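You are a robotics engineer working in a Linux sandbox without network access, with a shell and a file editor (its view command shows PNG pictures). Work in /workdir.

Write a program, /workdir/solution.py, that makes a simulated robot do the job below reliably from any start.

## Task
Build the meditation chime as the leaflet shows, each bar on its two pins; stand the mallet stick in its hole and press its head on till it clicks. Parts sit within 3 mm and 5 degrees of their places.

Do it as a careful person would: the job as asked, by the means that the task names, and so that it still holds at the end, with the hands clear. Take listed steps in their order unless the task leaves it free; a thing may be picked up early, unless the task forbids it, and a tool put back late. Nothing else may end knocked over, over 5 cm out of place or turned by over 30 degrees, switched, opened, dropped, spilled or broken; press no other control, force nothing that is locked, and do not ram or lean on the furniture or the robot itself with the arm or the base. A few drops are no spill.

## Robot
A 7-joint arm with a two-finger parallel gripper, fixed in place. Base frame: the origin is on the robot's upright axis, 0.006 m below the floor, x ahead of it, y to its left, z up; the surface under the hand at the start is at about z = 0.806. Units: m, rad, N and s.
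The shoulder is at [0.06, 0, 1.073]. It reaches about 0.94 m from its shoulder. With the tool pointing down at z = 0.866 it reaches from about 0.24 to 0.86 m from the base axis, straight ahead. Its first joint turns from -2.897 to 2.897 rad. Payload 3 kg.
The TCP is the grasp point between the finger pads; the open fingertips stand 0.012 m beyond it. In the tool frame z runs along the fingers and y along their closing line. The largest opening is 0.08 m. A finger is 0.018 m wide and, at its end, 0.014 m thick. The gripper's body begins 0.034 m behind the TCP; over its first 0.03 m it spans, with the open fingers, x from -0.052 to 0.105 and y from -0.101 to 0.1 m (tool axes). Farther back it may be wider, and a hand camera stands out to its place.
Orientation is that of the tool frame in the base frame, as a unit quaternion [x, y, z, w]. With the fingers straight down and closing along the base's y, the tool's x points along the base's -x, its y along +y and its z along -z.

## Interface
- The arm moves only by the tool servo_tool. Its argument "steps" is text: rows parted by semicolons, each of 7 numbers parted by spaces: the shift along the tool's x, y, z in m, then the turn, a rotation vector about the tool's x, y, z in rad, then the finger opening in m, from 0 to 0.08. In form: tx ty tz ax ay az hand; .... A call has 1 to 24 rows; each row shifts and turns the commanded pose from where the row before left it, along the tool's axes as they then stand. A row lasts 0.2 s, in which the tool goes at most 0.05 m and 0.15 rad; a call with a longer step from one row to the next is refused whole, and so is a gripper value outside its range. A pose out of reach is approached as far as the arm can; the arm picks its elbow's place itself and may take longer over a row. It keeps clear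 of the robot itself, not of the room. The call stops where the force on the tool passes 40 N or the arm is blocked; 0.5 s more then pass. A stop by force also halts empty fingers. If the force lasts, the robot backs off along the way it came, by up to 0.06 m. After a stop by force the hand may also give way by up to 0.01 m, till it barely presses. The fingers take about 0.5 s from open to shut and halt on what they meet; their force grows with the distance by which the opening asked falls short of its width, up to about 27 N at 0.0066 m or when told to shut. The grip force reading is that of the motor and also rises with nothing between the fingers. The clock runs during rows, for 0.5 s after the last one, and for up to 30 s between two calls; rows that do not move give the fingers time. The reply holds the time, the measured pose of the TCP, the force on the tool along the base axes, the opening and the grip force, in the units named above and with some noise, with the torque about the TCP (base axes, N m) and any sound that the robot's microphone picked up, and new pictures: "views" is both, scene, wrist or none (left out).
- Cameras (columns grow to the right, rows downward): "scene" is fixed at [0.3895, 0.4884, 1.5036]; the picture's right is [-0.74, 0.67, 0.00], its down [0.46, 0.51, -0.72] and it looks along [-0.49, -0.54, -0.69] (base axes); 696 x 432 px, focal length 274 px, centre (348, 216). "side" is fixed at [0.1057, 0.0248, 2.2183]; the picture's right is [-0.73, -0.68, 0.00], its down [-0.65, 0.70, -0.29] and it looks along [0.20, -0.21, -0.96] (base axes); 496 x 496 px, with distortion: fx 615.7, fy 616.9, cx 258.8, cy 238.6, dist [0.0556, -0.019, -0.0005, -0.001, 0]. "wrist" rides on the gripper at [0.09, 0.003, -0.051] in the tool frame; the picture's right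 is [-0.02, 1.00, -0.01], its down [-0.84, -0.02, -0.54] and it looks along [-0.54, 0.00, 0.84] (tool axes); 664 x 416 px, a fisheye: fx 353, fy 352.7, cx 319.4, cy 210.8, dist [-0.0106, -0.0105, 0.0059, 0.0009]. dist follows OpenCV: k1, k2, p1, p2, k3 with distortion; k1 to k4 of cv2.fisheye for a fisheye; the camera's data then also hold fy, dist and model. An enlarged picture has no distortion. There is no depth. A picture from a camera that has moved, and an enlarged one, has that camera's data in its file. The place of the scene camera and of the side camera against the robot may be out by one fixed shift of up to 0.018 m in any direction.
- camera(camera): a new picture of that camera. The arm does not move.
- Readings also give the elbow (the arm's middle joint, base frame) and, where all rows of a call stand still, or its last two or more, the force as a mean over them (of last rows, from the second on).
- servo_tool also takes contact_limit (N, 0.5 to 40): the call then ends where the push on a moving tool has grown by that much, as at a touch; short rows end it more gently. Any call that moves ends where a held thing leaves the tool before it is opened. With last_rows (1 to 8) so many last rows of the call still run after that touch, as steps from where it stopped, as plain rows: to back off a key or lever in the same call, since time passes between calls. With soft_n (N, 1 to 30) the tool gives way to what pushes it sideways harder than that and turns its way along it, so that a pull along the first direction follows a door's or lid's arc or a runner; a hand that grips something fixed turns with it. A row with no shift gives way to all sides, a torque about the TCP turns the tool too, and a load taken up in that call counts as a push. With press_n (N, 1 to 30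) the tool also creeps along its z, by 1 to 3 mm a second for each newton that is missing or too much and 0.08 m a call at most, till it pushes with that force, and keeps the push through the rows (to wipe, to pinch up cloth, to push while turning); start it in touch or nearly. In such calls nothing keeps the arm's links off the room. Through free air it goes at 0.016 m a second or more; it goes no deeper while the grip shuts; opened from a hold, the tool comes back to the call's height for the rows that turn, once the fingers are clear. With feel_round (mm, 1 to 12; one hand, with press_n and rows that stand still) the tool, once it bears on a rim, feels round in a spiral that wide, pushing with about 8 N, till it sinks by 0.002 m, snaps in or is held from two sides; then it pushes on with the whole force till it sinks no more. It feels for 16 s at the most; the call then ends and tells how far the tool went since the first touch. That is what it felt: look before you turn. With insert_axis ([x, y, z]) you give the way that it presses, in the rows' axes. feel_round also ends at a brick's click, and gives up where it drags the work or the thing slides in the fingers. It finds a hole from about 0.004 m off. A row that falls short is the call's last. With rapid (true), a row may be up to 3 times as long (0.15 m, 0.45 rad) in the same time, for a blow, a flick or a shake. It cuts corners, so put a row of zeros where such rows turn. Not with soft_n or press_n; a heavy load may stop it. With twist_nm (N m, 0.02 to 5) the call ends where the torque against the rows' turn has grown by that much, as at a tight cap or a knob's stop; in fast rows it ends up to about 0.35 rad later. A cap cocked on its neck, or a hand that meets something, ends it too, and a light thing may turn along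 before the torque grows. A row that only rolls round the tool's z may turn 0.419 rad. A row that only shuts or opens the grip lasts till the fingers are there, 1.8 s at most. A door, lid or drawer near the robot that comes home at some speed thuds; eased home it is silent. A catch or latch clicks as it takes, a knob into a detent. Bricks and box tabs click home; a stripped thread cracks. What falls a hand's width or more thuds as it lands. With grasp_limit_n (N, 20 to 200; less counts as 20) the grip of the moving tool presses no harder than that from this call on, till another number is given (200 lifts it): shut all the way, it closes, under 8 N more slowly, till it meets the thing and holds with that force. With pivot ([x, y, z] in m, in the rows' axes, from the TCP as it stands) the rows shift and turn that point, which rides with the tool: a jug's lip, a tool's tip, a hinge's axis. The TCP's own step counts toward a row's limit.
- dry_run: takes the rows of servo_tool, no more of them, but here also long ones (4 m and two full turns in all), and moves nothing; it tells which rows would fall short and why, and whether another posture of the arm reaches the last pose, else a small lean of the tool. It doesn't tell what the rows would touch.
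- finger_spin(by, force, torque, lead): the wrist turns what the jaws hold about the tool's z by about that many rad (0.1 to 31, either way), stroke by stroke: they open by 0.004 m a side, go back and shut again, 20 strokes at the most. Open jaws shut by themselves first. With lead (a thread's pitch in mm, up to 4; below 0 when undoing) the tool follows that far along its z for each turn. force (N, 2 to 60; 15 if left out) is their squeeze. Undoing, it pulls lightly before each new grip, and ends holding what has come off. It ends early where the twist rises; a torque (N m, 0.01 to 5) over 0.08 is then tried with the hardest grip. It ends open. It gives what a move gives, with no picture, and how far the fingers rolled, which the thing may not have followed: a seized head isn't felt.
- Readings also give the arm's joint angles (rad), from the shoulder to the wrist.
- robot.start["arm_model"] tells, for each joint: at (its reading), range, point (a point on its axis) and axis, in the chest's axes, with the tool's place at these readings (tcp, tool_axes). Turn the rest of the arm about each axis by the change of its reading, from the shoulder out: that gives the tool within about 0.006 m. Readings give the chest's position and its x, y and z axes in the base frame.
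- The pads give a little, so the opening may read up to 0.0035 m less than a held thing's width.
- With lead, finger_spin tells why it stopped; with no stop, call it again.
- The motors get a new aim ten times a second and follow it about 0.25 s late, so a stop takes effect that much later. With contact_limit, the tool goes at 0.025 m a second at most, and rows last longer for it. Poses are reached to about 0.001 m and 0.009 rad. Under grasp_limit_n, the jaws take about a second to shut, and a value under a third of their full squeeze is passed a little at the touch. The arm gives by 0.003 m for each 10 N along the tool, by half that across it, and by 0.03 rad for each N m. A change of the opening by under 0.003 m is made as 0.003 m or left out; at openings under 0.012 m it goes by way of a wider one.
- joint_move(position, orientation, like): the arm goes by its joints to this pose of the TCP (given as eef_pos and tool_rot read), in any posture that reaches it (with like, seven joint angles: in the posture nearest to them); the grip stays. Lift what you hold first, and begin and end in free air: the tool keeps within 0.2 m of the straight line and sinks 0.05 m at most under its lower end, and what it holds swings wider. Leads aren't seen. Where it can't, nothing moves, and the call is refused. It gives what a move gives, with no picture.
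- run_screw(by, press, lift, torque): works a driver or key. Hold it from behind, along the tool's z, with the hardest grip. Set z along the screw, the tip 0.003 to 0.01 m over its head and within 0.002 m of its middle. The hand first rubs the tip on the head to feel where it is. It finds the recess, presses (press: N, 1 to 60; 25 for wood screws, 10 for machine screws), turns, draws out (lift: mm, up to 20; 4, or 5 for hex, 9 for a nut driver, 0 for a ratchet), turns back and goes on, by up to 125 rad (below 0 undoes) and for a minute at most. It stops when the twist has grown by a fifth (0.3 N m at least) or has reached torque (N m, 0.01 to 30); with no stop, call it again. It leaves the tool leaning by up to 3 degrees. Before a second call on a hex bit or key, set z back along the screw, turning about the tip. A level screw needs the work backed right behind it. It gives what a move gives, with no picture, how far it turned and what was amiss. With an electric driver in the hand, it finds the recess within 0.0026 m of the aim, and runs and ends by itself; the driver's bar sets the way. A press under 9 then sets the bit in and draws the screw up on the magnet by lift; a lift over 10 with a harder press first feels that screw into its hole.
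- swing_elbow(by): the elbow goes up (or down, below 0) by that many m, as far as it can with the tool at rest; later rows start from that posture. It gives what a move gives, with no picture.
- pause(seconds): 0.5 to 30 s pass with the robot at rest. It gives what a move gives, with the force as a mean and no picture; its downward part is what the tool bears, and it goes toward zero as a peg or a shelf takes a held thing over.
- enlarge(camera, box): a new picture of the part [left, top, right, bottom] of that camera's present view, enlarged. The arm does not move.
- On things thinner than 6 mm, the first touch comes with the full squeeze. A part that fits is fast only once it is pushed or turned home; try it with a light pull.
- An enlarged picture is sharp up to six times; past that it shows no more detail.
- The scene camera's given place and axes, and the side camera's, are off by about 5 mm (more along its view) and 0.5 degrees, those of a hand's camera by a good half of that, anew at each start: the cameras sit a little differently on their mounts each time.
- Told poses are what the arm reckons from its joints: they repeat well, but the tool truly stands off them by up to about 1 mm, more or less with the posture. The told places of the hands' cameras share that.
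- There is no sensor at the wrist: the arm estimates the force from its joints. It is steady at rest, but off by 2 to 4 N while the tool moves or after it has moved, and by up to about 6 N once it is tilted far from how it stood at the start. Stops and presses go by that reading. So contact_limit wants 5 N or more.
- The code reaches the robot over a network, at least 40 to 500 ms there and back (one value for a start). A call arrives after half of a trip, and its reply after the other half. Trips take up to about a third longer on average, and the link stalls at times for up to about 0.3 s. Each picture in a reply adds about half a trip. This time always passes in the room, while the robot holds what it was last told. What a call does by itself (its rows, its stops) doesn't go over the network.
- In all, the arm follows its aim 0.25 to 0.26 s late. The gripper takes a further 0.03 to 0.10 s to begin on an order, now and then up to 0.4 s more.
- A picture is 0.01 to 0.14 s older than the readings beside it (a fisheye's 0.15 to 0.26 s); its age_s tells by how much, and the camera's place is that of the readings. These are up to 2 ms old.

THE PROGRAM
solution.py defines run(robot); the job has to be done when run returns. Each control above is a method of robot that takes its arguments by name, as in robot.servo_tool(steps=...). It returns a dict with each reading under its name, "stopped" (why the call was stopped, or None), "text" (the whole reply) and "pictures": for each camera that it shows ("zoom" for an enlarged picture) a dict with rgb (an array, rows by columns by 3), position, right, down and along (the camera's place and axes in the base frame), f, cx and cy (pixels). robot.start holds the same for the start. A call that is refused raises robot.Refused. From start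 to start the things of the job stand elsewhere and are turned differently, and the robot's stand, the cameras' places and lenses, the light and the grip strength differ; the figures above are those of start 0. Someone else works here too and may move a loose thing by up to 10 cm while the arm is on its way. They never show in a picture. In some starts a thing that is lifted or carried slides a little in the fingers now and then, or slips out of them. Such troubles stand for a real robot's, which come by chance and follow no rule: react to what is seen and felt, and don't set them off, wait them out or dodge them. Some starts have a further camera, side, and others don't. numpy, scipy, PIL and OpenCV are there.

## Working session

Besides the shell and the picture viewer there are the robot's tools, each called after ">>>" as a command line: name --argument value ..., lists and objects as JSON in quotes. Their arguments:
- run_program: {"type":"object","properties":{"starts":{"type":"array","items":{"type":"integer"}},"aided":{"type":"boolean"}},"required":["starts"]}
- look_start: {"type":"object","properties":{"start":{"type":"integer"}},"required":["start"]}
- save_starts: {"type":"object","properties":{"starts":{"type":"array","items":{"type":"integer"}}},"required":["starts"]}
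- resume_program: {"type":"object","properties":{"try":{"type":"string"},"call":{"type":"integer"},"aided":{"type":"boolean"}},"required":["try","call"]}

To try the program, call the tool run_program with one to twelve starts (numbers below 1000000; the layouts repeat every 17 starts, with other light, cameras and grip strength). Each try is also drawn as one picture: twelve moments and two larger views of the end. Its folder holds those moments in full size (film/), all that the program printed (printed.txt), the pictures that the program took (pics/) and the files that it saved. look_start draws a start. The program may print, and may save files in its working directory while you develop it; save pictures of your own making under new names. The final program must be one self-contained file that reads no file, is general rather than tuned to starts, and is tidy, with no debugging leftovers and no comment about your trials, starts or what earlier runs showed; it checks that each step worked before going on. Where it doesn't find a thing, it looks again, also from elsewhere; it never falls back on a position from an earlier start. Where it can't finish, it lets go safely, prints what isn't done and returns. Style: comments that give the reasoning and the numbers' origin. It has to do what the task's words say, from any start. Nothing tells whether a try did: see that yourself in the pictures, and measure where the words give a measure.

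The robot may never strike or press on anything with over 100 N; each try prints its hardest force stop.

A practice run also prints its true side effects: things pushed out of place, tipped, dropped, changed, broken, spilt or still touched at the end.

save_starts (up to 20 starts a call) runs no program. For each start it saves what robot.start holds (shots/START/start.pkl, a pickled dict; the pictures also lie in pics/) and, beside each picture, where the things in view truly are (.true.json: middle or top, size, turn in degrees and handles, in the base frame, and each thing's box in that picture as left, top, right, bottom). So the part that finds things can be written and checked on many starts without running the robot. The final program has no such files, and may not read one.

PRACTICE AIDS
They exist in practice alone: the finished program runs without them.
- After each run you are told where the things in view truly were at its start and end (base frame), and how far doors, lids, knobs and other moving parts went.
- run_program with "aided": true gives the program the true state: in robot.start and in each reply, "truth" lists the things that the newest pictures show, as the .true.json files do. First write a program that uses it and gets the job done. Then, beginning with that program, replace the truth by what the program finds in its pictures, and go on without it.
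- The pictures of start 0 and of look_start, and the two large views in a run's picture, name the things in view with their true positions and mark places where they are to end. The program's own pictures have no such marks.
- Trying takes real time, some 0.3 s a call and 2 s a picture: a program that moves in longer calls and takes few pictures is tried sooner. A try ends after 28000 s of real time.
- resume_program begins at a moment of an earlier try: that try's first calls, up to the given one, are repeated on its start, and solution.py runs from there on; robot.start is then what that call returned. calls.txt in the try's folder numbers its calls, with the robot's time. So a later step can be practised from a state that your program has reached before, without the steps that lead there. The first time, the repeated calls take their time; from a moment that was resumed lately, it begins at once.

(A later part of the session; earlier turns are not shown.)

```bash
cd /workdir && ls && wc -l src/* && cat build.sh L
```

```text
L
__pycache__
all.txt
build.sh
dev
explib.py
geo_fit.py
geo_lib.py
p.py
pics
runs
shots
solution.py
src
start0
tile.py
v
   30 src/00_head.py
   44 src/10_geometry.py
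  194 src/15_parts.py
  283 src/20_view.py
  182 src/40_arm.py
  270 src/50_bench.py
  111 src/60_grasp.py
  253 src/70_job.py
    2 src/90_run.py
 1369 total
#!/bin/bash
cd /workdir
if [ "$1" = final ]; then cat src/[0-9]*.py | grep -v '#dev$' > solution.py
else cat src/[0-9]*.py dev/hook.py > solution.py; fi
python3 -m py_compile solution.py && wc -l solution.py
#!/bin/bash
# L run from to  : log excerpt
sed -n "/$2/,/${3:-ZZZZ}/p" /workdir/runs/$1/log.txt | grep -v -E "^ |travel at|Traceback|settled|None {.stops so far|^$" | cut -d' ' -f2,4- | sed 's/ truth err / T/; s/stopped in row/row/; s/the force on the tool changed by as much as was ask[ed]*/touch/' | cut -c1-${W:-150}
```

```bash
cd /workdir && cat src/70_job.py src/90_run.py
```

```text
# ---------------------------------------------------------------------------
# The job
# ---------------------------------------------------------------------------

WIDELY = (5, 3, 1.5, 0.7, 0.35)     # reaches (mm) for a fit that starts from a rough pose


class Job(Bench):

    # -- where things belong --

    def seat(self, part):
        if part in self.bridges:
            first, last = np.array(DOWELS) * (1, 2 * self.bridges.index(part) - 1)
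            place, yaw = (*(first + last) / 2, BRIDGE_HEIGHT), heading(last - first)
        elif part in self.bars:
            along = FIRST_PIN + PITCH * self.bars.index(part)
            place, yaw = (along, 0, BRIDGE_HEIGHT + FELT_HEIGHT + BAR_THICKNESS), np.pi / 2
        elif part is self.stick:
            place, yaw = (STICK_HOLE, 0, STICK_LENGTH - HOLE_DEPTH), 0
        else:
            return self.stick.pose @ pose(UP * (HEAD_FLAT - SOCKET_DEPTH) * self.mm)
        return self.base.pose @ pose(np.array(place) * self.mm, (0, 0, yaw))

    def overlap(self, part):
        """How far a part slides over its pegs or into its hole."""
        if part.turns:
            return (DOWEL_HEIGHT if part in self.bridges else PIN_HEIGHT - FELT_HEIGHT) * self.mm
        return (HOLE_DEPTH if part is self.stick else SOCKET_DEPTH) * self.mm

    def on_seat(self, part, above=0.0):
        """Whether the part's middle is within the task's 3 mm and 5 degrees of its place."""
        offset = inverse(self.seat(part)) @ part.pose
        middle = (0, 0, part.corners[:, 2].min() / 2)
        shift = carry(offset, middle) - middle - UP * above
        askew = abs(offset[1, 0]) * bool(part.turns)
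        note("on seat?", part.name, shift * 1000, offset[:2, 2] * 57.3, askew * 57.3)  #dev
        return np.linalg.norm(shift) < 3 * MM and np.hypot(np.linalg.norm(offset[:2, 2]), askew) < np.radians(5)

    # -- measuring --

    def refit(self, part, views, slack=(5, 5, 4, 20, 20, 50), **options):
        if part is self.head:
            slack = (*slack[:3], 0.1, 0.1, 0.1)     # a ball's turns can't be seen
        before = part.pose  #dev
        seen = fit([part], views, slack, self.others(part), **options)
        note("refit", part.name, seen, difference(before, part.pose) * 1000, truth_error(part))  #dev
        return seen

    def confirm(self, part, views, **options):
        """Refine a loose part's pose; the newest view has to show it."""
        self.refit(part, views, **options)
        if support([part], views[-1:], self.others(part)) < SEEN:
            self.lose(part)
            raise Setback(f"the {part.name} isn't where it was")

    def confirm_chime(self, views):
        before = self.base.pose
        others = self.others(*self.built)
        fit(self.built, views, ON_THE_LEVEL, others)
        # Close over the base, the load hides and shades much of it.
        seen = support(self.built, views[-1:], others)
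        note("chime", seen, difference(before, self.base.pose) * 1000, truth_error(self.base))  #dev
        if seen < 0.4:
            place_parts(self.built, before)
            self.chime_lost = True
            raise Setback("the base isn't where it was")

    def measure_load(self, view):
        """Where the held part sits in the fingers; along the pads it may have slid or turned."""
        part = self.held
        slack = (3, 1, 2, 10, 50, 10) if part.turns else (1, 1, 3, 40, 40, 1)
        if self.refit(part, [view], slack) < 0.8:
            slides = itertools.product((0, -5 * MM, 5 * MM), (0, 4 * MM), (0, -0.08, 0.08, -0.2, 0.2))
            starts = [self.arm.tool @ pose((x, 0, z), (0, turn, 0)) @ self.in_hand for x, z, turn in slides]
            seen = fit_from(starts, [part], [view], slack, self.others(part), reaches=WIDELY)
            note("slid?", seen)  #dev
        self.in_hand = inverse(self.arm.tool) @ part.pose
        note("in hand", self.in_hand[:3, 3] * 1000, self.in_hand[:3, 2] * 1000)  #dev

    # -- picking up --

    def grasps(self, part):
        if part is self.stick:
            return stick_grasps(self.mm)
        if part is self.head:
            return head_grasps(self.mm)
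        # Held deeper, a bar would be off its pins when the fingers stop over its neighbour.
        return beam_grasps(part, 6 * MM if part in self.bars else 13 * MM)

    def pick(self, part):
        grasps = list(self.grasps(part))
        _, grasp = Planner(self, part).best(part, grasps)
        self.arm.opening = WIDE
        self.travel(self.arm.drawn_in(backed(part.pose @ grasp.hold, 0.1)))
        views = [self.camera.view()]
        self.confirm(part, views, reaches=WIDELY)

        wanted, grasp = Planner(self, part).best(part, grasps)
        if wanted is not part.pose:
            self.draw_aside(part, wanted, grasp)
            return
        depth = part.corners[:, 2].max() - carry(grasp.hold, fingertips(grasp.opening))[:, 2].min()
        self.arm.opening = grasp.opening
        self.travel(self.arm.drawn_in(backed(part.pose @ grasp.hold, 0.08)))
        self.feel_down(backed(part.pose @ grasp.hold, depth + 10 * MM), part.pose @ grasp.hold)
        views.append(self.camera.view())
        self.confirm(part, views)
        tool = part.pose @ grasp.hold
        if not self.arm.settle(backed(tool, depth + 5 * MM)):
            raise Setback("something is in the hand's way")
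        self.feel_down(backed(self.arm.aim, -depth - 5 * MM), tool)
        note("at grasp", difference(tool, self.arm.tool) * 1000, self.arm.force, self.arm.gap * 1000)  #dev

        self.arm.grip(0)
        note("gripped", self.arm.gap * 1000, grasp.width * 1000, self.arm.reply["finger_force"], self.arm.force)  #dev
        if not -4 * MM < self.arm.gap - grasp.width < 2 * MM:
            self.arm.grip(grasp.opening)
            raise Setback(f"the fingers missed the {part.name}")
        self.held, self.in_hand, self.taken_from = part, inverse(self.arm.tool) @ part.pose, part.pose
        self.square_up()
        self.move(self.arm.drawn_in(raised(self.arm.aim, 0.035)), step=0.01)

    def feel_down(self, tool, grasp_pose):
        if not self.move(tool, step=0.005, contact_limit=TOUCH):
            self.snags.append(grasp_pose)
            raise Setback("something is in the hand's way")

    def draw_aside(self, part, wanted, grasp):
        """Make room for a finger: slide the part sideways under the shut fingertips."""
        way = wanted[:3, 3] - part.place
        # Shut, the tips are 9 mm wider than the part; they overhang on its free side.
        touch = pose(unit(way) * 3 * MM) @ part.pose @ off_the_floor(grasp.hold, 0, 0)
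        self.arm.opening = 0
        self.travel(raised(touch, 0.03))
        if not self.move(raised(touch, -6 * MM), step=0.003, contact_limit=TOUCH):
            note("touch", (self.arm.tool - touch)[:3, 3] * 1000, way * 1000)  #dev
            if abs(self.arm.tool[2, 3] - touch[2, 3]) < 5 * MM:
                self.arm.shift(way, step=0.001, press_n=6)
        self.move(raised(self.arm.aim, 0.04))

    def square_up(self):
        """The closing pads centre a part and turn it parallel to themselves."""
        place, axes = self.in_hand[:3, 3], self.in_hand[:3, :3]
        if self.held.turns:
            turn = np.cross(axes[:, 1] * np.sign(axes[1, 1]), (0, 1, 0))
        else:
            turn = np.cross((0, 1, 0), axes[:, 2]) * axes[1, 2] * (self.held is self.stick)
        self.in_hand = pose(place * (1, 0, 1), turn) @ pose(turn=axes)

    # -- putting in place --

    def release_height(self, part, opening):
        """A finger doesn't fit between two seated bars, so a bar slides down its pins from there."""
        if part not in self.bars or not set(self.built) & set(self.bars):
            return 0.0
        return 2 * MM - carry(inverse(self.in_hand), fingertips(opening))[:, 2].min()

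    def place(self, part):
        opening = self.arm.gap + (5 if part.turns else 16) * MM
        spins = [pose(turn=(0, 0, angle)) for angle in np.linspace(0, 2 * np.pi, part.turns or 12, endpoint=False)]
        seat = raised(self.seat(part), self.release_height(part, opening) + MM)
        spin = min(spins, key=lambda spin: Planner(self, part).cost(seat @ spin @ inverse(self.in_hand), opening))

        def tool_for(height, aside=0.0):
            return pose(UP * aside) @ self.seat(part) @ pose(UP * height) @ spin @ inverse(self.in_hand)

        def look(views):
            views.append(self.camera.view())
            self.measure_load(views[-1])
            self.confirm_chime(views)
            if part is self.head:
                self.refit(self.stick, views + self.stick_views)

        # The first look is from beside the seat, where the load doesn't hide the pegs.
        overlap, views = self.overlap(part), []
        hover = tool_for(overlap + 0.05)
        if part in self.bridges:
            hover = pose((self.base.place - seat[:3, 3]) * (1, 1, -1)) @ hover @ pose((0.05, 0, 0))
        elif part in self.bars:
            hover = pose(-0.025 * self.base.pose[:3, 0] - 0.015 * UP) @ hover
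        self.travel(hover)
        look(views)
        self.move(tool_for(overlap + 0.025), tool_for(overlap + 0.008), step=0.02)
        look(views)
        self.arm.settle(tool_for(overlap + 0.004))

        above = self.release_height(part, opening)
        way = overlap + 0.004 - (above or -2 * MM) + (0 if part.turns else 0.012)
        self.arm.shift(-way * self.seat(part)[:3, 2], step=0.002, contact_limit=TOUCH)
        if part is self.head:
            note("head touch", difference(self.seat(part) @ spin, self.arm.tool @ self.in_hand) * 1000, self.arm.force)  #dev
            for force in (12, 20, 30):
                if "heard" in self.arm.reply:
                    break
                self.arm.press(force, 2, insert_axis=list(-self.in_hand[:3, 2]))
                note("head press", force, difference(self.seat(part) @ spin, self.arm.tool @ self.in_hand) * 1000, self.arm.force)  #dev
        self.track_load()
        note("lowered", difference(self.seat(part) @ spin, part.pose) * 1000, above * 1000, self.arm.force)  #dev
        look(views)
        if not self.on_seat(part, above) and part.turns:
            raise Setback(f"the {part.name} didn't go onto its seat")
        self.let_go(opening)
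        self.inspect(part)

    def let_go(self, opening):
        self.held = None
        self.arm.grip(opening)
        self.move(backed(self.arm.aim, 0.035), step=0.015)
        self.arm.opening = WIDE
        self.move(self.arm.drawn_in(backed(self.arm.aim, 0.065)))

    def inspect(self, part):
        views = [self.camera.view()]
        part.pose = self.seat(part)
        self.confirm_chime(views)
        part.pose = self.seat(part)
        if not part.turns:
            for turn in (-0.9, 0.9):
                if self.stand_over(part.place - UP * 0.03, 0.14, turn, -0.2):
                    views.append(self.camera.view())
            self.stick_views = views
        self.confirm(part, views, slack=(5, 5, 8, 30, 30, 50), reaches=WIDELY)
        if not self.on_seat(part) and part.turns:
            raise Setback(f"the {part.name} doesn't sit right")
        if part in self.bridges:
            part.pose = self.seat(part)     # the dowels hold it closer than the camera measures
        self.built.append(part)

    # -- the whole --

    def install(self, part):
        note("=====", part.name)  #dev
        for _ in range(4):
            try:
                if part.pose is None:
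                    self.seek(part)
                if self.held is None:
                    self.pick(part)
                if self.held:
                    return self.place(part)
            except Setback as setback:
                note("SETBACK", setback)  #dev
                self.arm.move(self.arm.drawn_in(raised(self.arm.aim, 0.04)), step=0.015)
        raise Setback(f"the {part.name} couldn't be fitted")

    def build(self):
        self.survey()
        self.bridges.sort(key=lambda bridge: np.linalg.norm(bridge.place - self.base.place))
        for part in (*self.bridges, *self.bars, self.stick, self.head):
            self.install(part)


def run(robot):
    Job(robot).build()
```

```bash
cd /workdir && cat src/00_head.py src/10_geometry.py src/15_parts.py src/40_arm.py
```

```text
"""Build the meditation chime: two bridges, eight bars, the mallet stick and its head.

Everything is measured with the hand camera. Each part is a small model of convex
solids. It is found by its outline on the bench and then fitted to the edges in the
pictures: where it lies, once more in the fingers, and again on its seat. Views of the
base from several sides first give the kit's size and the error of the camera's mount.
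"""
import collections
import copy
import functools
import itertools

import cv2
import numpy as np
from scipy import fft
from scipy.optimize import least_squares
from scipy.spatial import ConvexHull, cKDTree
from scipy.spatial.transform import Rotation

MM = 0.001
UP = np.array([0.0, 0.0, 1.0])

# From the robot's description.
WIDE = 0.08            # largest opening
MAX_ROWS = 24          # rows in one servo_tool call
FINGERTIP = 0.012      # fingertips beyond the TCP
TOUCH = 8              # N that count as a touch; the force reading errs by up to 4 N
BENCH_GUESS = 0.80     # only where the first search looks; the true height is measured


# ---------------------------------------------------------------------------
# Poses (4 x 4 matrices)
# ---------------------------------------------------------------------------

def unit(v):
    return v / np.maximum(np.linalg.norm(v, axis=-1, keepdims=True), 1e-12)


def wrap(angle):
    return (angle + np.pi) % (2 * np.pi) - np.pi


def pose(shift=(0, 0, 0), turn=(0, 0, 0)):
    """A pose from its origin and a rotation vector or matrix."""
    result = np.eye(4)
    turn = np.asarray(turn, float)
    result[:3, :3] = turn if turn.ndim == 2 else cv2.Rodrigues(turn)[0]
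    result[:3, 3] = shift
    return result


def inverse(frame):
    return pose(-frame[:3, 3] @ frame[:3, :3], frame[:3, :3].T)


def carry(frame, points):
    """Points given in a frame, expressed in that frame's parent."""
    return np.asarray(points) @ frame[:3, :3].T + frame[:3, 3]


def difference(start, end):
    """Shift and rotation vector from one pose to another, in the first one's axes."""
    step = inverse(start) @ end
    return np.r_[step[:3, 3], Rotation.from_matrix(step[:3, :3]).as_rotvec()]


def heading(v):
    return np.arctan2(v[1], v[0])


def raised(frame, height):
    return pose(UP * height) @ frame


# ---------------------------------------------------------------------------
# Models. Lengths are in mm, measured in enlarged pictures of the kit and scaled to a
# pin pitch of 34 mm. All parts of a kit share one size factor, found anew in each run.
# ---------------------------------------------------------------------------

PITCH = 34.0
FIRST_PIN = -132.3                          # along the base, from its middle
DOWELS = ((-115.3, 41.4), (88.7, 29.8))     # one bridge's pair; the other's is mirrored
STICK_HOLE, HOLE_DEPTH = 144.3, 25.0
BASE_HEIGHT, DOWEL_HEIGHT = 36.0, 12.4
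BRIDGE_HEIGHT, FELT_HEIGHT, PIN_HEIGHT = 17.7, 2.0, 16.2
BAR_THICKNESS = 7.9
STICK_LENGTH, SHAFT_RADIUS, SLEEVE_LENGTH, SLEEVE_RADIUS = 149.7, 4.03, 52.0, 5.5
HOLDER_HEIGHT = 19.5                        # the ring that the stick may stand in
HEAD_RADIUS, HEAD_FLAT = 14.0, 10.3         # the flat with the socket, below the centre
SOCKET_DEPTH = 12.0
BOARD_HEIGHT, RAIL_HEIGHT = 8.0, 17.0       # what the loose parts lie on, over the bench

# The leaflet's order, longest bar first. A paint is a hue, its play (both in degrees)
# and a least saturation; it only guides the search, the length tells the bars apart.
BAR_PAINTS = {"red": (2, 16, 0.4), "orange": (27, 12, 0.62), "yellow": (52, 12, 0.6),
              "green": (120, 35, 0.3), "teal": (182, 24, 0.3), "blue": (228, 22, 0.35),
              "purple": (283, 28, 0.3), "white": "white"}
HEAD_PAINT = (345, 26, 0.25)


class Part:
    """A rigid thing: convex solids, and flat outlines (marks) that face along its z."""

    def __init__(self, name, solids, marks=(), paint=None, turns=2):
        self.name, self.paint = name, paint
        self.turns = turns      # in how many turns about its z it looks alike; 0: in all
        self.drawing = ([np.vstack(solid) for solid in solids], [np.array(m, float) for m in marks])
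        self.tint = np.eye(3)   # how contrasts in red, green and blue count for its edges
        self.pose = None
        self.resize(1.0)

    def resize(self, size):
        self.solids, self.marks = ([p * size * MM for p in shapes] for shapes in self.drawing)
        self.planes = [np.unique(ConvexHull(s).equations.round(7), axis=0) for s in self.solids]
        self.corners = np.vstack(self.solids)

    @property
    def place(self):
        return self.pose[:3, 3]

    def distance(self, points, at=None):
        """How far the points are outside the part at least, here or at another pose; negative inside."""
        local = carry(inverse(self.pose if at is None else at), points)
        result = np.maximum(local - self.corners.max(axis=0), self.corners.min(axis=0) - local).max(axis=1)
        near = result < 25 * MM
        result[near] = np.min([(local[near] @ p[:, :3].T + p[:, 3]).max(axis=1) for p in self.planes], axis=0)
        return result

    def hides(self, points, eye):
        """Which of the points lie behind the part, seen from the eye."""
        points, eye = carry(inverse(self.pose), points), carry(inverse(self.pose), eye)
        rays = unit(points - eye)
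        hidden = np.zeros(len(points), bool)
        for solid, planes in zip(self.solids, self.planes):
            middle = solid.mean(axis=0)
            passes = np.linalg.norm(np.cross(rays, middle - eye), axis=1)
            near = np.flatnonzero(passes < np.linalg.norm(solid - middle, axis=1).max())
            # Shrunk by 0.05 mm, a solid doesn't hide its own outline.
            outside = points[near] @ planes[:, :3].T + planes[:, 3] + 0.05 * MM
            slope = (eye - points[near]) @ planes[:, :3].T + 1e-15
            crossing = -outside / slope
            enters = np.where(slope < 0, crossing, 0).max(axis=1, initial=0)
            hidden[near] |= enters < np.where(slope > 0, crossing, 1).min(axis=1, initial=1)
        return hidden

    def outline(self, eye):
        """Points and tangents along the silhouettes and marks, and each point's shape number."""
        eye = carry(inverse(self.pose), eye)
        loops = [mark for mark in self.marks if eye[2] > mark[0, 2]]
        for solid in self.solids:
            sight = unit(solid.mean(axis=0) - eye)
            across = np.linalg.svd(sight[None])[2][1]
            across = np.array([across, np.cross(sight, across)])
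            flat = (solid - eye) @ across.T / ((solid - eye) @ sight)[:, None]
            loops.append(solid[cv2.convexHull(np.float32(flat * 1000), returnPoints=False).ravel()])
        points, tangents, shapes = [], [], []
        for number, loop in enumerate(loops):
            sides = np.roll(loop, -1, axis=0) - loop
            lengths = np.linalg.norm(np.cross(sides, unit(loop - eye)), axis=1)
            ends = np.cumsum(lengths)
            # The limits keep a small hole from being outvoted by a long edge.
            count = int(np.clip(ends[-1] / (1.2 * MM), 24, 140))
            along = (np.arange(count) + 0.5) * ends[-1] / count
            side = np.searchsorted(ends, along)
            points.append(loop[side] + sides[side] * (1 - (ends[side] - along) / lengths[side])[:, None])
            tangents.append(unit(sides[side]))
            shapes.append(np.full(count, number))
        return (carry(self.pose, np.vstack(points)), np.vstack(tangents) @ self.pose[:3, :3].T,
                np.concatenate(shapes))

    def skin(self):
        """Points over the part's surface, some 3 mm apart, for clearance checks."""
        points = []
        for solid in self.solids:
            if len(solid) == 8:
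                low, high = solid.min(axis=0), solid.max(axis=0)
                grid = np.stack(np.meshgrid(*(np.linspace(a, b, int((b - a) / (3 * MM)) + 2)
                                              for a, b in zip(low, high))), -1).reshape(-1, 3)
                points.append(grid[np.any((grid == low) | (grid == high), axis=1)])
            else:
                rings = solid[::2].reshape(-1, 12, 3)
                for lower, upper in zip(rings, rings[1:]):
                    points.extend(np.linspace(lower, upper, int((upper - lower)[0, 2] / (3 * MM)) + 2))
        return carry(self.pose, np.vstack(points))


def ring(x, y, z, radius):
    angles = np.arange(24) * np.pi / 12
    return np.column_stack([x + radius * np.cos(angles), y + radius * np.sin(angles), np.full(24, z)])


def rod(x, y, *levels):
    """A round solid from (height, radius) pairs."""
    return [ring(x, y, z, radius) for z, radius in levels]


def plate(x0, x1, y0, y1, z):
    return np.array([(x0, y0, z), (x1, y0, z), (x1, y1, z), (x0, y1, z)], float)


def block(length, width, height):
    """Top and bottom of a box whose top's middle is the origin."""
    return [plate(-length / 2, length / 2, -width / 2, width / 2, z) for z in (0, -height)]


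def make_base():
    body = block(329, 123.1, 34)
    dowels = [rod(x, side * y, (0, 3), (5, 3), (10.6, 3), (DOWEL_HEIGHT, 1.95))
              for x, y in DOWELS for side in (-1, 1)]
    black_wedge = [(-133.5, -20, 0), (106.8, -8, 0), (106.8, 8, 0), (-133.5, 20, 0)]
    return Part("base", [body] + dowels, [black_wedge, ring(STICK_HOLE, 0, 0, 5.95)], turns=1)


def make_bridge():
    body = block(271.6, 18.05, BRIDGE_HEIGHT)
    # A bridge runs 3.3 degrees askew on the base, so its own pitch is a little longer.
    pitch = PITCH * 1.0016
    pins = (np.arange(8) - 3.5) * pitch
    solids = [body] + [rod(x, 0, (0, 6.8), (FELT_HEIGHT, 6.8)) for x in pins]
    solids += [rod(x, 0, (FELT_HEIGHT, 1.9), (8, 1.9), (14.7, 1.9), (PIN_HEIGHT, 0.95)) for x in pins]
    return Part("bridge", solids, [ring(side * 3 * pitch, 0, 0, 3.47) for side in (-1, 1)])


def make_bar(number, colour):
    length = 153.4 - 6.97 * number
    # The holes are at the nodes of the bar's first mode, 0.224 of its length from the ends.
    holes = [ring(side * 0.2765 * length, 0, 0, 3.03) for side in (-1, 1)]
    return Part(colour + " bar", [block(length, 20, BAR_THICKNESS)], holes, BAR_PAINTS[colour])


def make_stick():
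    """The origin is the middle of the top end."""
    foot, joint = -STICK_LENGTH, SLEEVE_LENGTH - STICK_LENGTH
    shaft = rod(0, 0, (joint, SHAFT_RADIUS), (joint / 2, SHAFT_RADIUS), (-1.9, SHAFT_RADIUS), (0, 2.85))
    sleeve = rod(0, 0, (foot, 4), (foot + 2, SLEEVE_RADIUS), (joint - 4, SLEEVE_RADIUS), (joint, SHAFT_RADIUS))
    return Part("stick", [shaft, sleeve], turns=0)


def make_head():
    """The origin is the ball's centre."""
    latitudes = np.linspace(-np.arcsin(HEAD_FLAT / HEAD_RADIUS), 1.5, 14)
    levels = zip(HEAD_RADIUS * np.sin(latitudes), HEAD_RADIUS * np.cos(latitudes))
    head = Part("head", [rod(0, 0, *levels)], paint=HEAD_PAINT, turns=0)
    # The ball is as bright as the wood and ringed by its shadow: only its pinkness outlines it.
    pink = unit(np.array([1.0, -2.0, 1.0]))
    head.tint = 0.3 * np.eye(3) + 2 * np.outer(pink, pink)
    return head


def make_hand(opening, tool, fingers=True, body=True):
    """The gripper in the tool frame, from the description and from pictures of it."""
    solids = []
    for side in (-1, 1) * fingers:
        def level(half_width, inner, outer, z):
            pad = opening / 2 / MM
            return plate(-half_width, half_width, side * (pad + inner), side * (pad + outer), z)
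        solids += [[level(9, 0, 14.3, 12), level(9, 0, 14.3, -6)],
                   [level(10, 8, 15.5, -6), level(11, 11, 26, -23), level(11, 11, 26, -34)]]
    if body:
        solids += [[plate(-20, 20, -101, 101, -34), plate(-29, 29, -103, 103, -108)],
                   [plate(-53, -25, -50, 50, -46), plate(-53, -25, -50, 50, -84)],
                   [plate(76, 110, -17, 17, -48), plate(25, 110, -17, 17, -98)],
                   [plate(-48, 48, -90, 90, -108), plate(-70, 70, -90, 90, -260)]]
    hand = Part("hand", solids)
    hand.pose = tool
    return hand


# ---------------------------------------------------------------------------
# The arm and its camera
# ---------------------------------------------------------------------------

def tool_pose(position, yaw, pitch=0.0):
    """Fingers down, the camera looking toward yaw; a positive pitch steepens its view."""
    return pose(position, (0, 0, yaw)) @ pose(turn=(0, np.pi + pitch, 0))


def backed(tool, distance):
    return tool @ pose((0, 0, -distance))


class Arm:
    """Turns poses in the base frame into the relative rows of servo_tool."""

    def __init__(self, robot):
        self.robot = robot
        self.read(robot.start)
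        self.aim = self.tool
        self.opening = WIDE
        model = robot.start["arm_model"]
        self.shoulder, elbow, wrist = np.add(robot.start["chest position"], model["point"])[[1, 3, 5]]
        self.wrist = carry(inverse(self.tool), wrist)
        self.length = np.linalg.norm(elbow - self.shoulder) + np.linalg.norm(wrist - elbow)
        # With the fingers down, the last joint reads the arm's bearing less the tool's yaw.
        # A lean adds to that reading, so 0.25 rad are kept in hand at both ends.
        self.mid_twist = -np.mean(model["range"][6])
        self.most_twist = np.ptp(model["range"][6]) / 2 - 0.25

    def read(self, reply):
        self.reply = reply
        self.tool = pose(reply["eef_pos"], Rotation.from_quat(reply["tool_rot"]).as_matrix())
        self.gap = reply["finger_gap"]
        self.force = np.array(reply["force"])

    def bearing(self, point):
        return heading(point - self.shoulder)

    def to_polar(self, tool):
        """Radius, bearing, height, yaw from the wrist's mid-range, and lean off straight down."""
        place = tool[:3, 3]
        axis = np.cross(-UP, tool[:3, 2])
        lean = unit(axis) * np.arctan2(np.linalg.norm(axis), -tool[2, 2])
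        yaw = heading(pose(turn=-lean)[:3, :3] @ -tool[:3, 0])
        twist = wrap(yaw - self.bearing(place) - self.mid_twist)
        return np.r_[np.linalg.norm((place - self.shoulder)[:2]), self.bearing(place), place[2], twist, lean]

    def from_polar(self, polar):
        radius, bearing, height, twist = polar[:4]
        place = np.r_[self.shoulder[:2] + radius * np.array([np.cos(bearing), np.sin(bearing)]), height]
        return pose(place, polar[4:]) @ tool_pose((0, 0, 0), twist + bearing + self.mid_twist)

    def spare_reach(self, tool):
        """How far the arm is from straight at a pose; below 0 if it can't take that pose."""
        radius, _, _, twist = self.to_polar(tool)[:4]
        if radius < 0.2 or abs(twist) > self.most_twist:
            return -1.0
        shoulder = carry(inverse(tool), self.shoulder)
        aside = np.linalg.norm(shoulder[:2]) - np.linalg.norm(self.wrist[:2])
        # The stated reach ends 7 mm short of the straight arm; as much again is the margin.
        return self.length - 14 * MM - np.hypot(aside, shoulder[2] - self.wrist[2])

    def drawn_in(self, tool):
        """The pose, brought toward the robot if it is too far out."""
        polar = self.to_polar(tool)
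        polar[0] -= np.clip(-1.2 * self.spare_reach(tool), 0, 0.1) * (polar[0] > 0.5)
        return self.from_polar(polar)

    def between(self, start, end, step, turn):
        """Poses on the way round the robot, turning by the side that the last joint allows."""
        first, last = self.to_polar(start), self.to_polar(end)
        change = last - first
        length = np.linalg.norm(change[:3] * (1, max(first[0], last[0]), 1))
        angle = abs(change[1] + change[3]) + np.linalg.norm(change[4:])
        count = int(max(length / step, angle / turn)) + 1
        return [self.from_polar(polar) for polar in np.linspace(first, last, count + 1)[1:]]

    def rows(self, path):
        steps = [difference(a, b) for a, b in zip([self.aim] + path, path)]
        return ";".join(" ".join(f"{x:.6f}" for x in (*step, self.opening)) for step in steps)

    def move(self, *targets, step=0.045, **options):
        """Go through the poses; False if the arm was stopped or fell short."""
        path = [self.aim]
        for target in targets:
            # A still row lets the arm, which follows 0.25 s late, catch up at each corner.
            path += self.between(path[-1], target, step, 0.14) + [target]
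        for first in range(1, len(path), MAX_ROWS):
            chunk = path[first:first + MAX_ROWS]
            self.read(self.robot.servo_tool(steps=self.rows(chunk), **options))
            if self.reply["stopped"] or "out of reach" in self.reply["text"]:
                note("move ended", str(self.reply["stopped"])[:70], difference(chunk[-1], self.tool) * 1000, self.force)  #dev
                self.aim = self.got_to([self.aim] + chunk)
                return False
            self.aim = chunk[-1]
        return True

    def got_to(self, path):
        """The arm's aim after a stop: as far along the path as the tool got, unless it left the path."""
        if "is now the measured one" in self.reply["text"]:
            return self.tool
        poses = [at for a, b in zip(path, path[1:]) for at in (a, *self.between(a, b, 0.3 * MM, 0.004))]
        gaps = [np.linalg.norm((at - self.tool) * (0.1, 0.1, 0.1, 1)) for at in poses]
        return poses[np.argmin(gaps)] if min(gaps) < 3 * MM else self.tool

    def is_off_aim(self):
        """Poses are reached to 1 mm and 0.009 rad; beyond that the reckoned aim has drifted."""
        error = difference(self.aim, self.tool)
        return np.linalg.norm(error[:3]) > 1.8 * MM or np.linalg.norm(error[3:]) > 0.012

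    def settle(self, target):
        """Reach a nearby pose to about half of the motors' step; False if something is in the way.

        The aim keeps the correction, so a straight move from it stays on the line.
        """
        aim = target
        for _ in range(5):
            if not self.move(aim, step=0.005, contact_limit=TOUCH):
                return False
            shift = target[:3, 3] - self.tool[:3, 3]
            turn = self.tool[:3, :3] @ difference(self.tool, target)[3:]
            shift, turn = shift * (abs(shift) > 0.55 * MM), turn * (abs(turn) > 0.0052)
            if not shift.any() and not turn.any():
                break
            aim = pose(self.aim[:3, 3] + np.clip(0.8 * shift, -MM, MM), 0.8 * turn) @ pose(turn=self.aim[:3, :3])
        note("settled", _, difference(target, self.tool) * 1000)  #dev
        return True

    def press(self, force, seconds=1.0, **options):
        """Push along the tool's z, or along insert_axis; the aim creeps on with it."""
        before = self.tool
        self.read(self.robot.servo_tool(steps=self.rows([self.aim] * round(seconds / 0.2)), press_n=force, **options))
        self.aim = pose((self.tool - before)[:3, 3]) @ self.aim

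    def shift(self, by, **options):
        return self.move(pose(by) @ self.aim, **options)

    def grip(self, opening):
        self.opening = float(np.clip(opening, 0, WIDE))
        self.read(self.robot.servo_tool(steps=self.rows([self.aim] * 3)))

    def raise_elbow(self):
        """The elbow creeps sideways over many moves; upright it stays away from the room."""
        bearing = self.bearing(self.tool[:3, 3])
        if abs((self.reply["elbow"] - self.shoulder) @ (-np.sin(bearing), np.cos(bearing), 0)) > 0.1:
            self.read(self.robot.swing_elbow(by=0.3))


class Camera:
    """The hand camera."""

    def __init__(self, arm):
        self.arm = arm
        self.lens = arm.robot.start["pictures"]["wrist"]
        self.size = np.array(np.shape(self.lens["rgb"])[1::-1])
        self.mount = inverse(arm.tool) @ told_pose(self.lens)
        self.mount_error = np.eye(4)

    def enlarge(self, box):
        reply = self.arm.robot.enlarge(camera="wrist", box=[int(edge) for edge in box])
        return View(reply["pictures"]["zoom"], self.mount_error, make_hand(self.arm.gap, self.arm.tool))

    def wide_view(self):
        return self.enlarge((0, 0, *self.size))

    def view(self, point=None, share=1.0):
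        """A square round a point, or round the middle; its side is a share of the picture's height."""
        side, middle = int(self.size[1] * share), self.size / 2
        if point is not None:
            ray = unit(carry(inverse(self.arm.tool @ self.mount), point))
            middle = unit(ray[:2]) * np.arccos(ray[2]) * self.lens["f"] + (self.lens["cx"], self.lens["cy"])
        corner = np.int32(np.clip(middle - side / 2, 0, self.size - side))
        return self.enlarge((*corner, *(corner + side)))

    def stance(self, point, height, yaw, pitch):
        """The tool pose from which the camera, that high above a point, looks at it."""
        tool = tool_pose((0, 0, 0), yaw, pitch)
        camera = tool @ self.mount
        return pose(point - carry(camera, (0, 0, -height / camera[2, 2]))) @ tool
```

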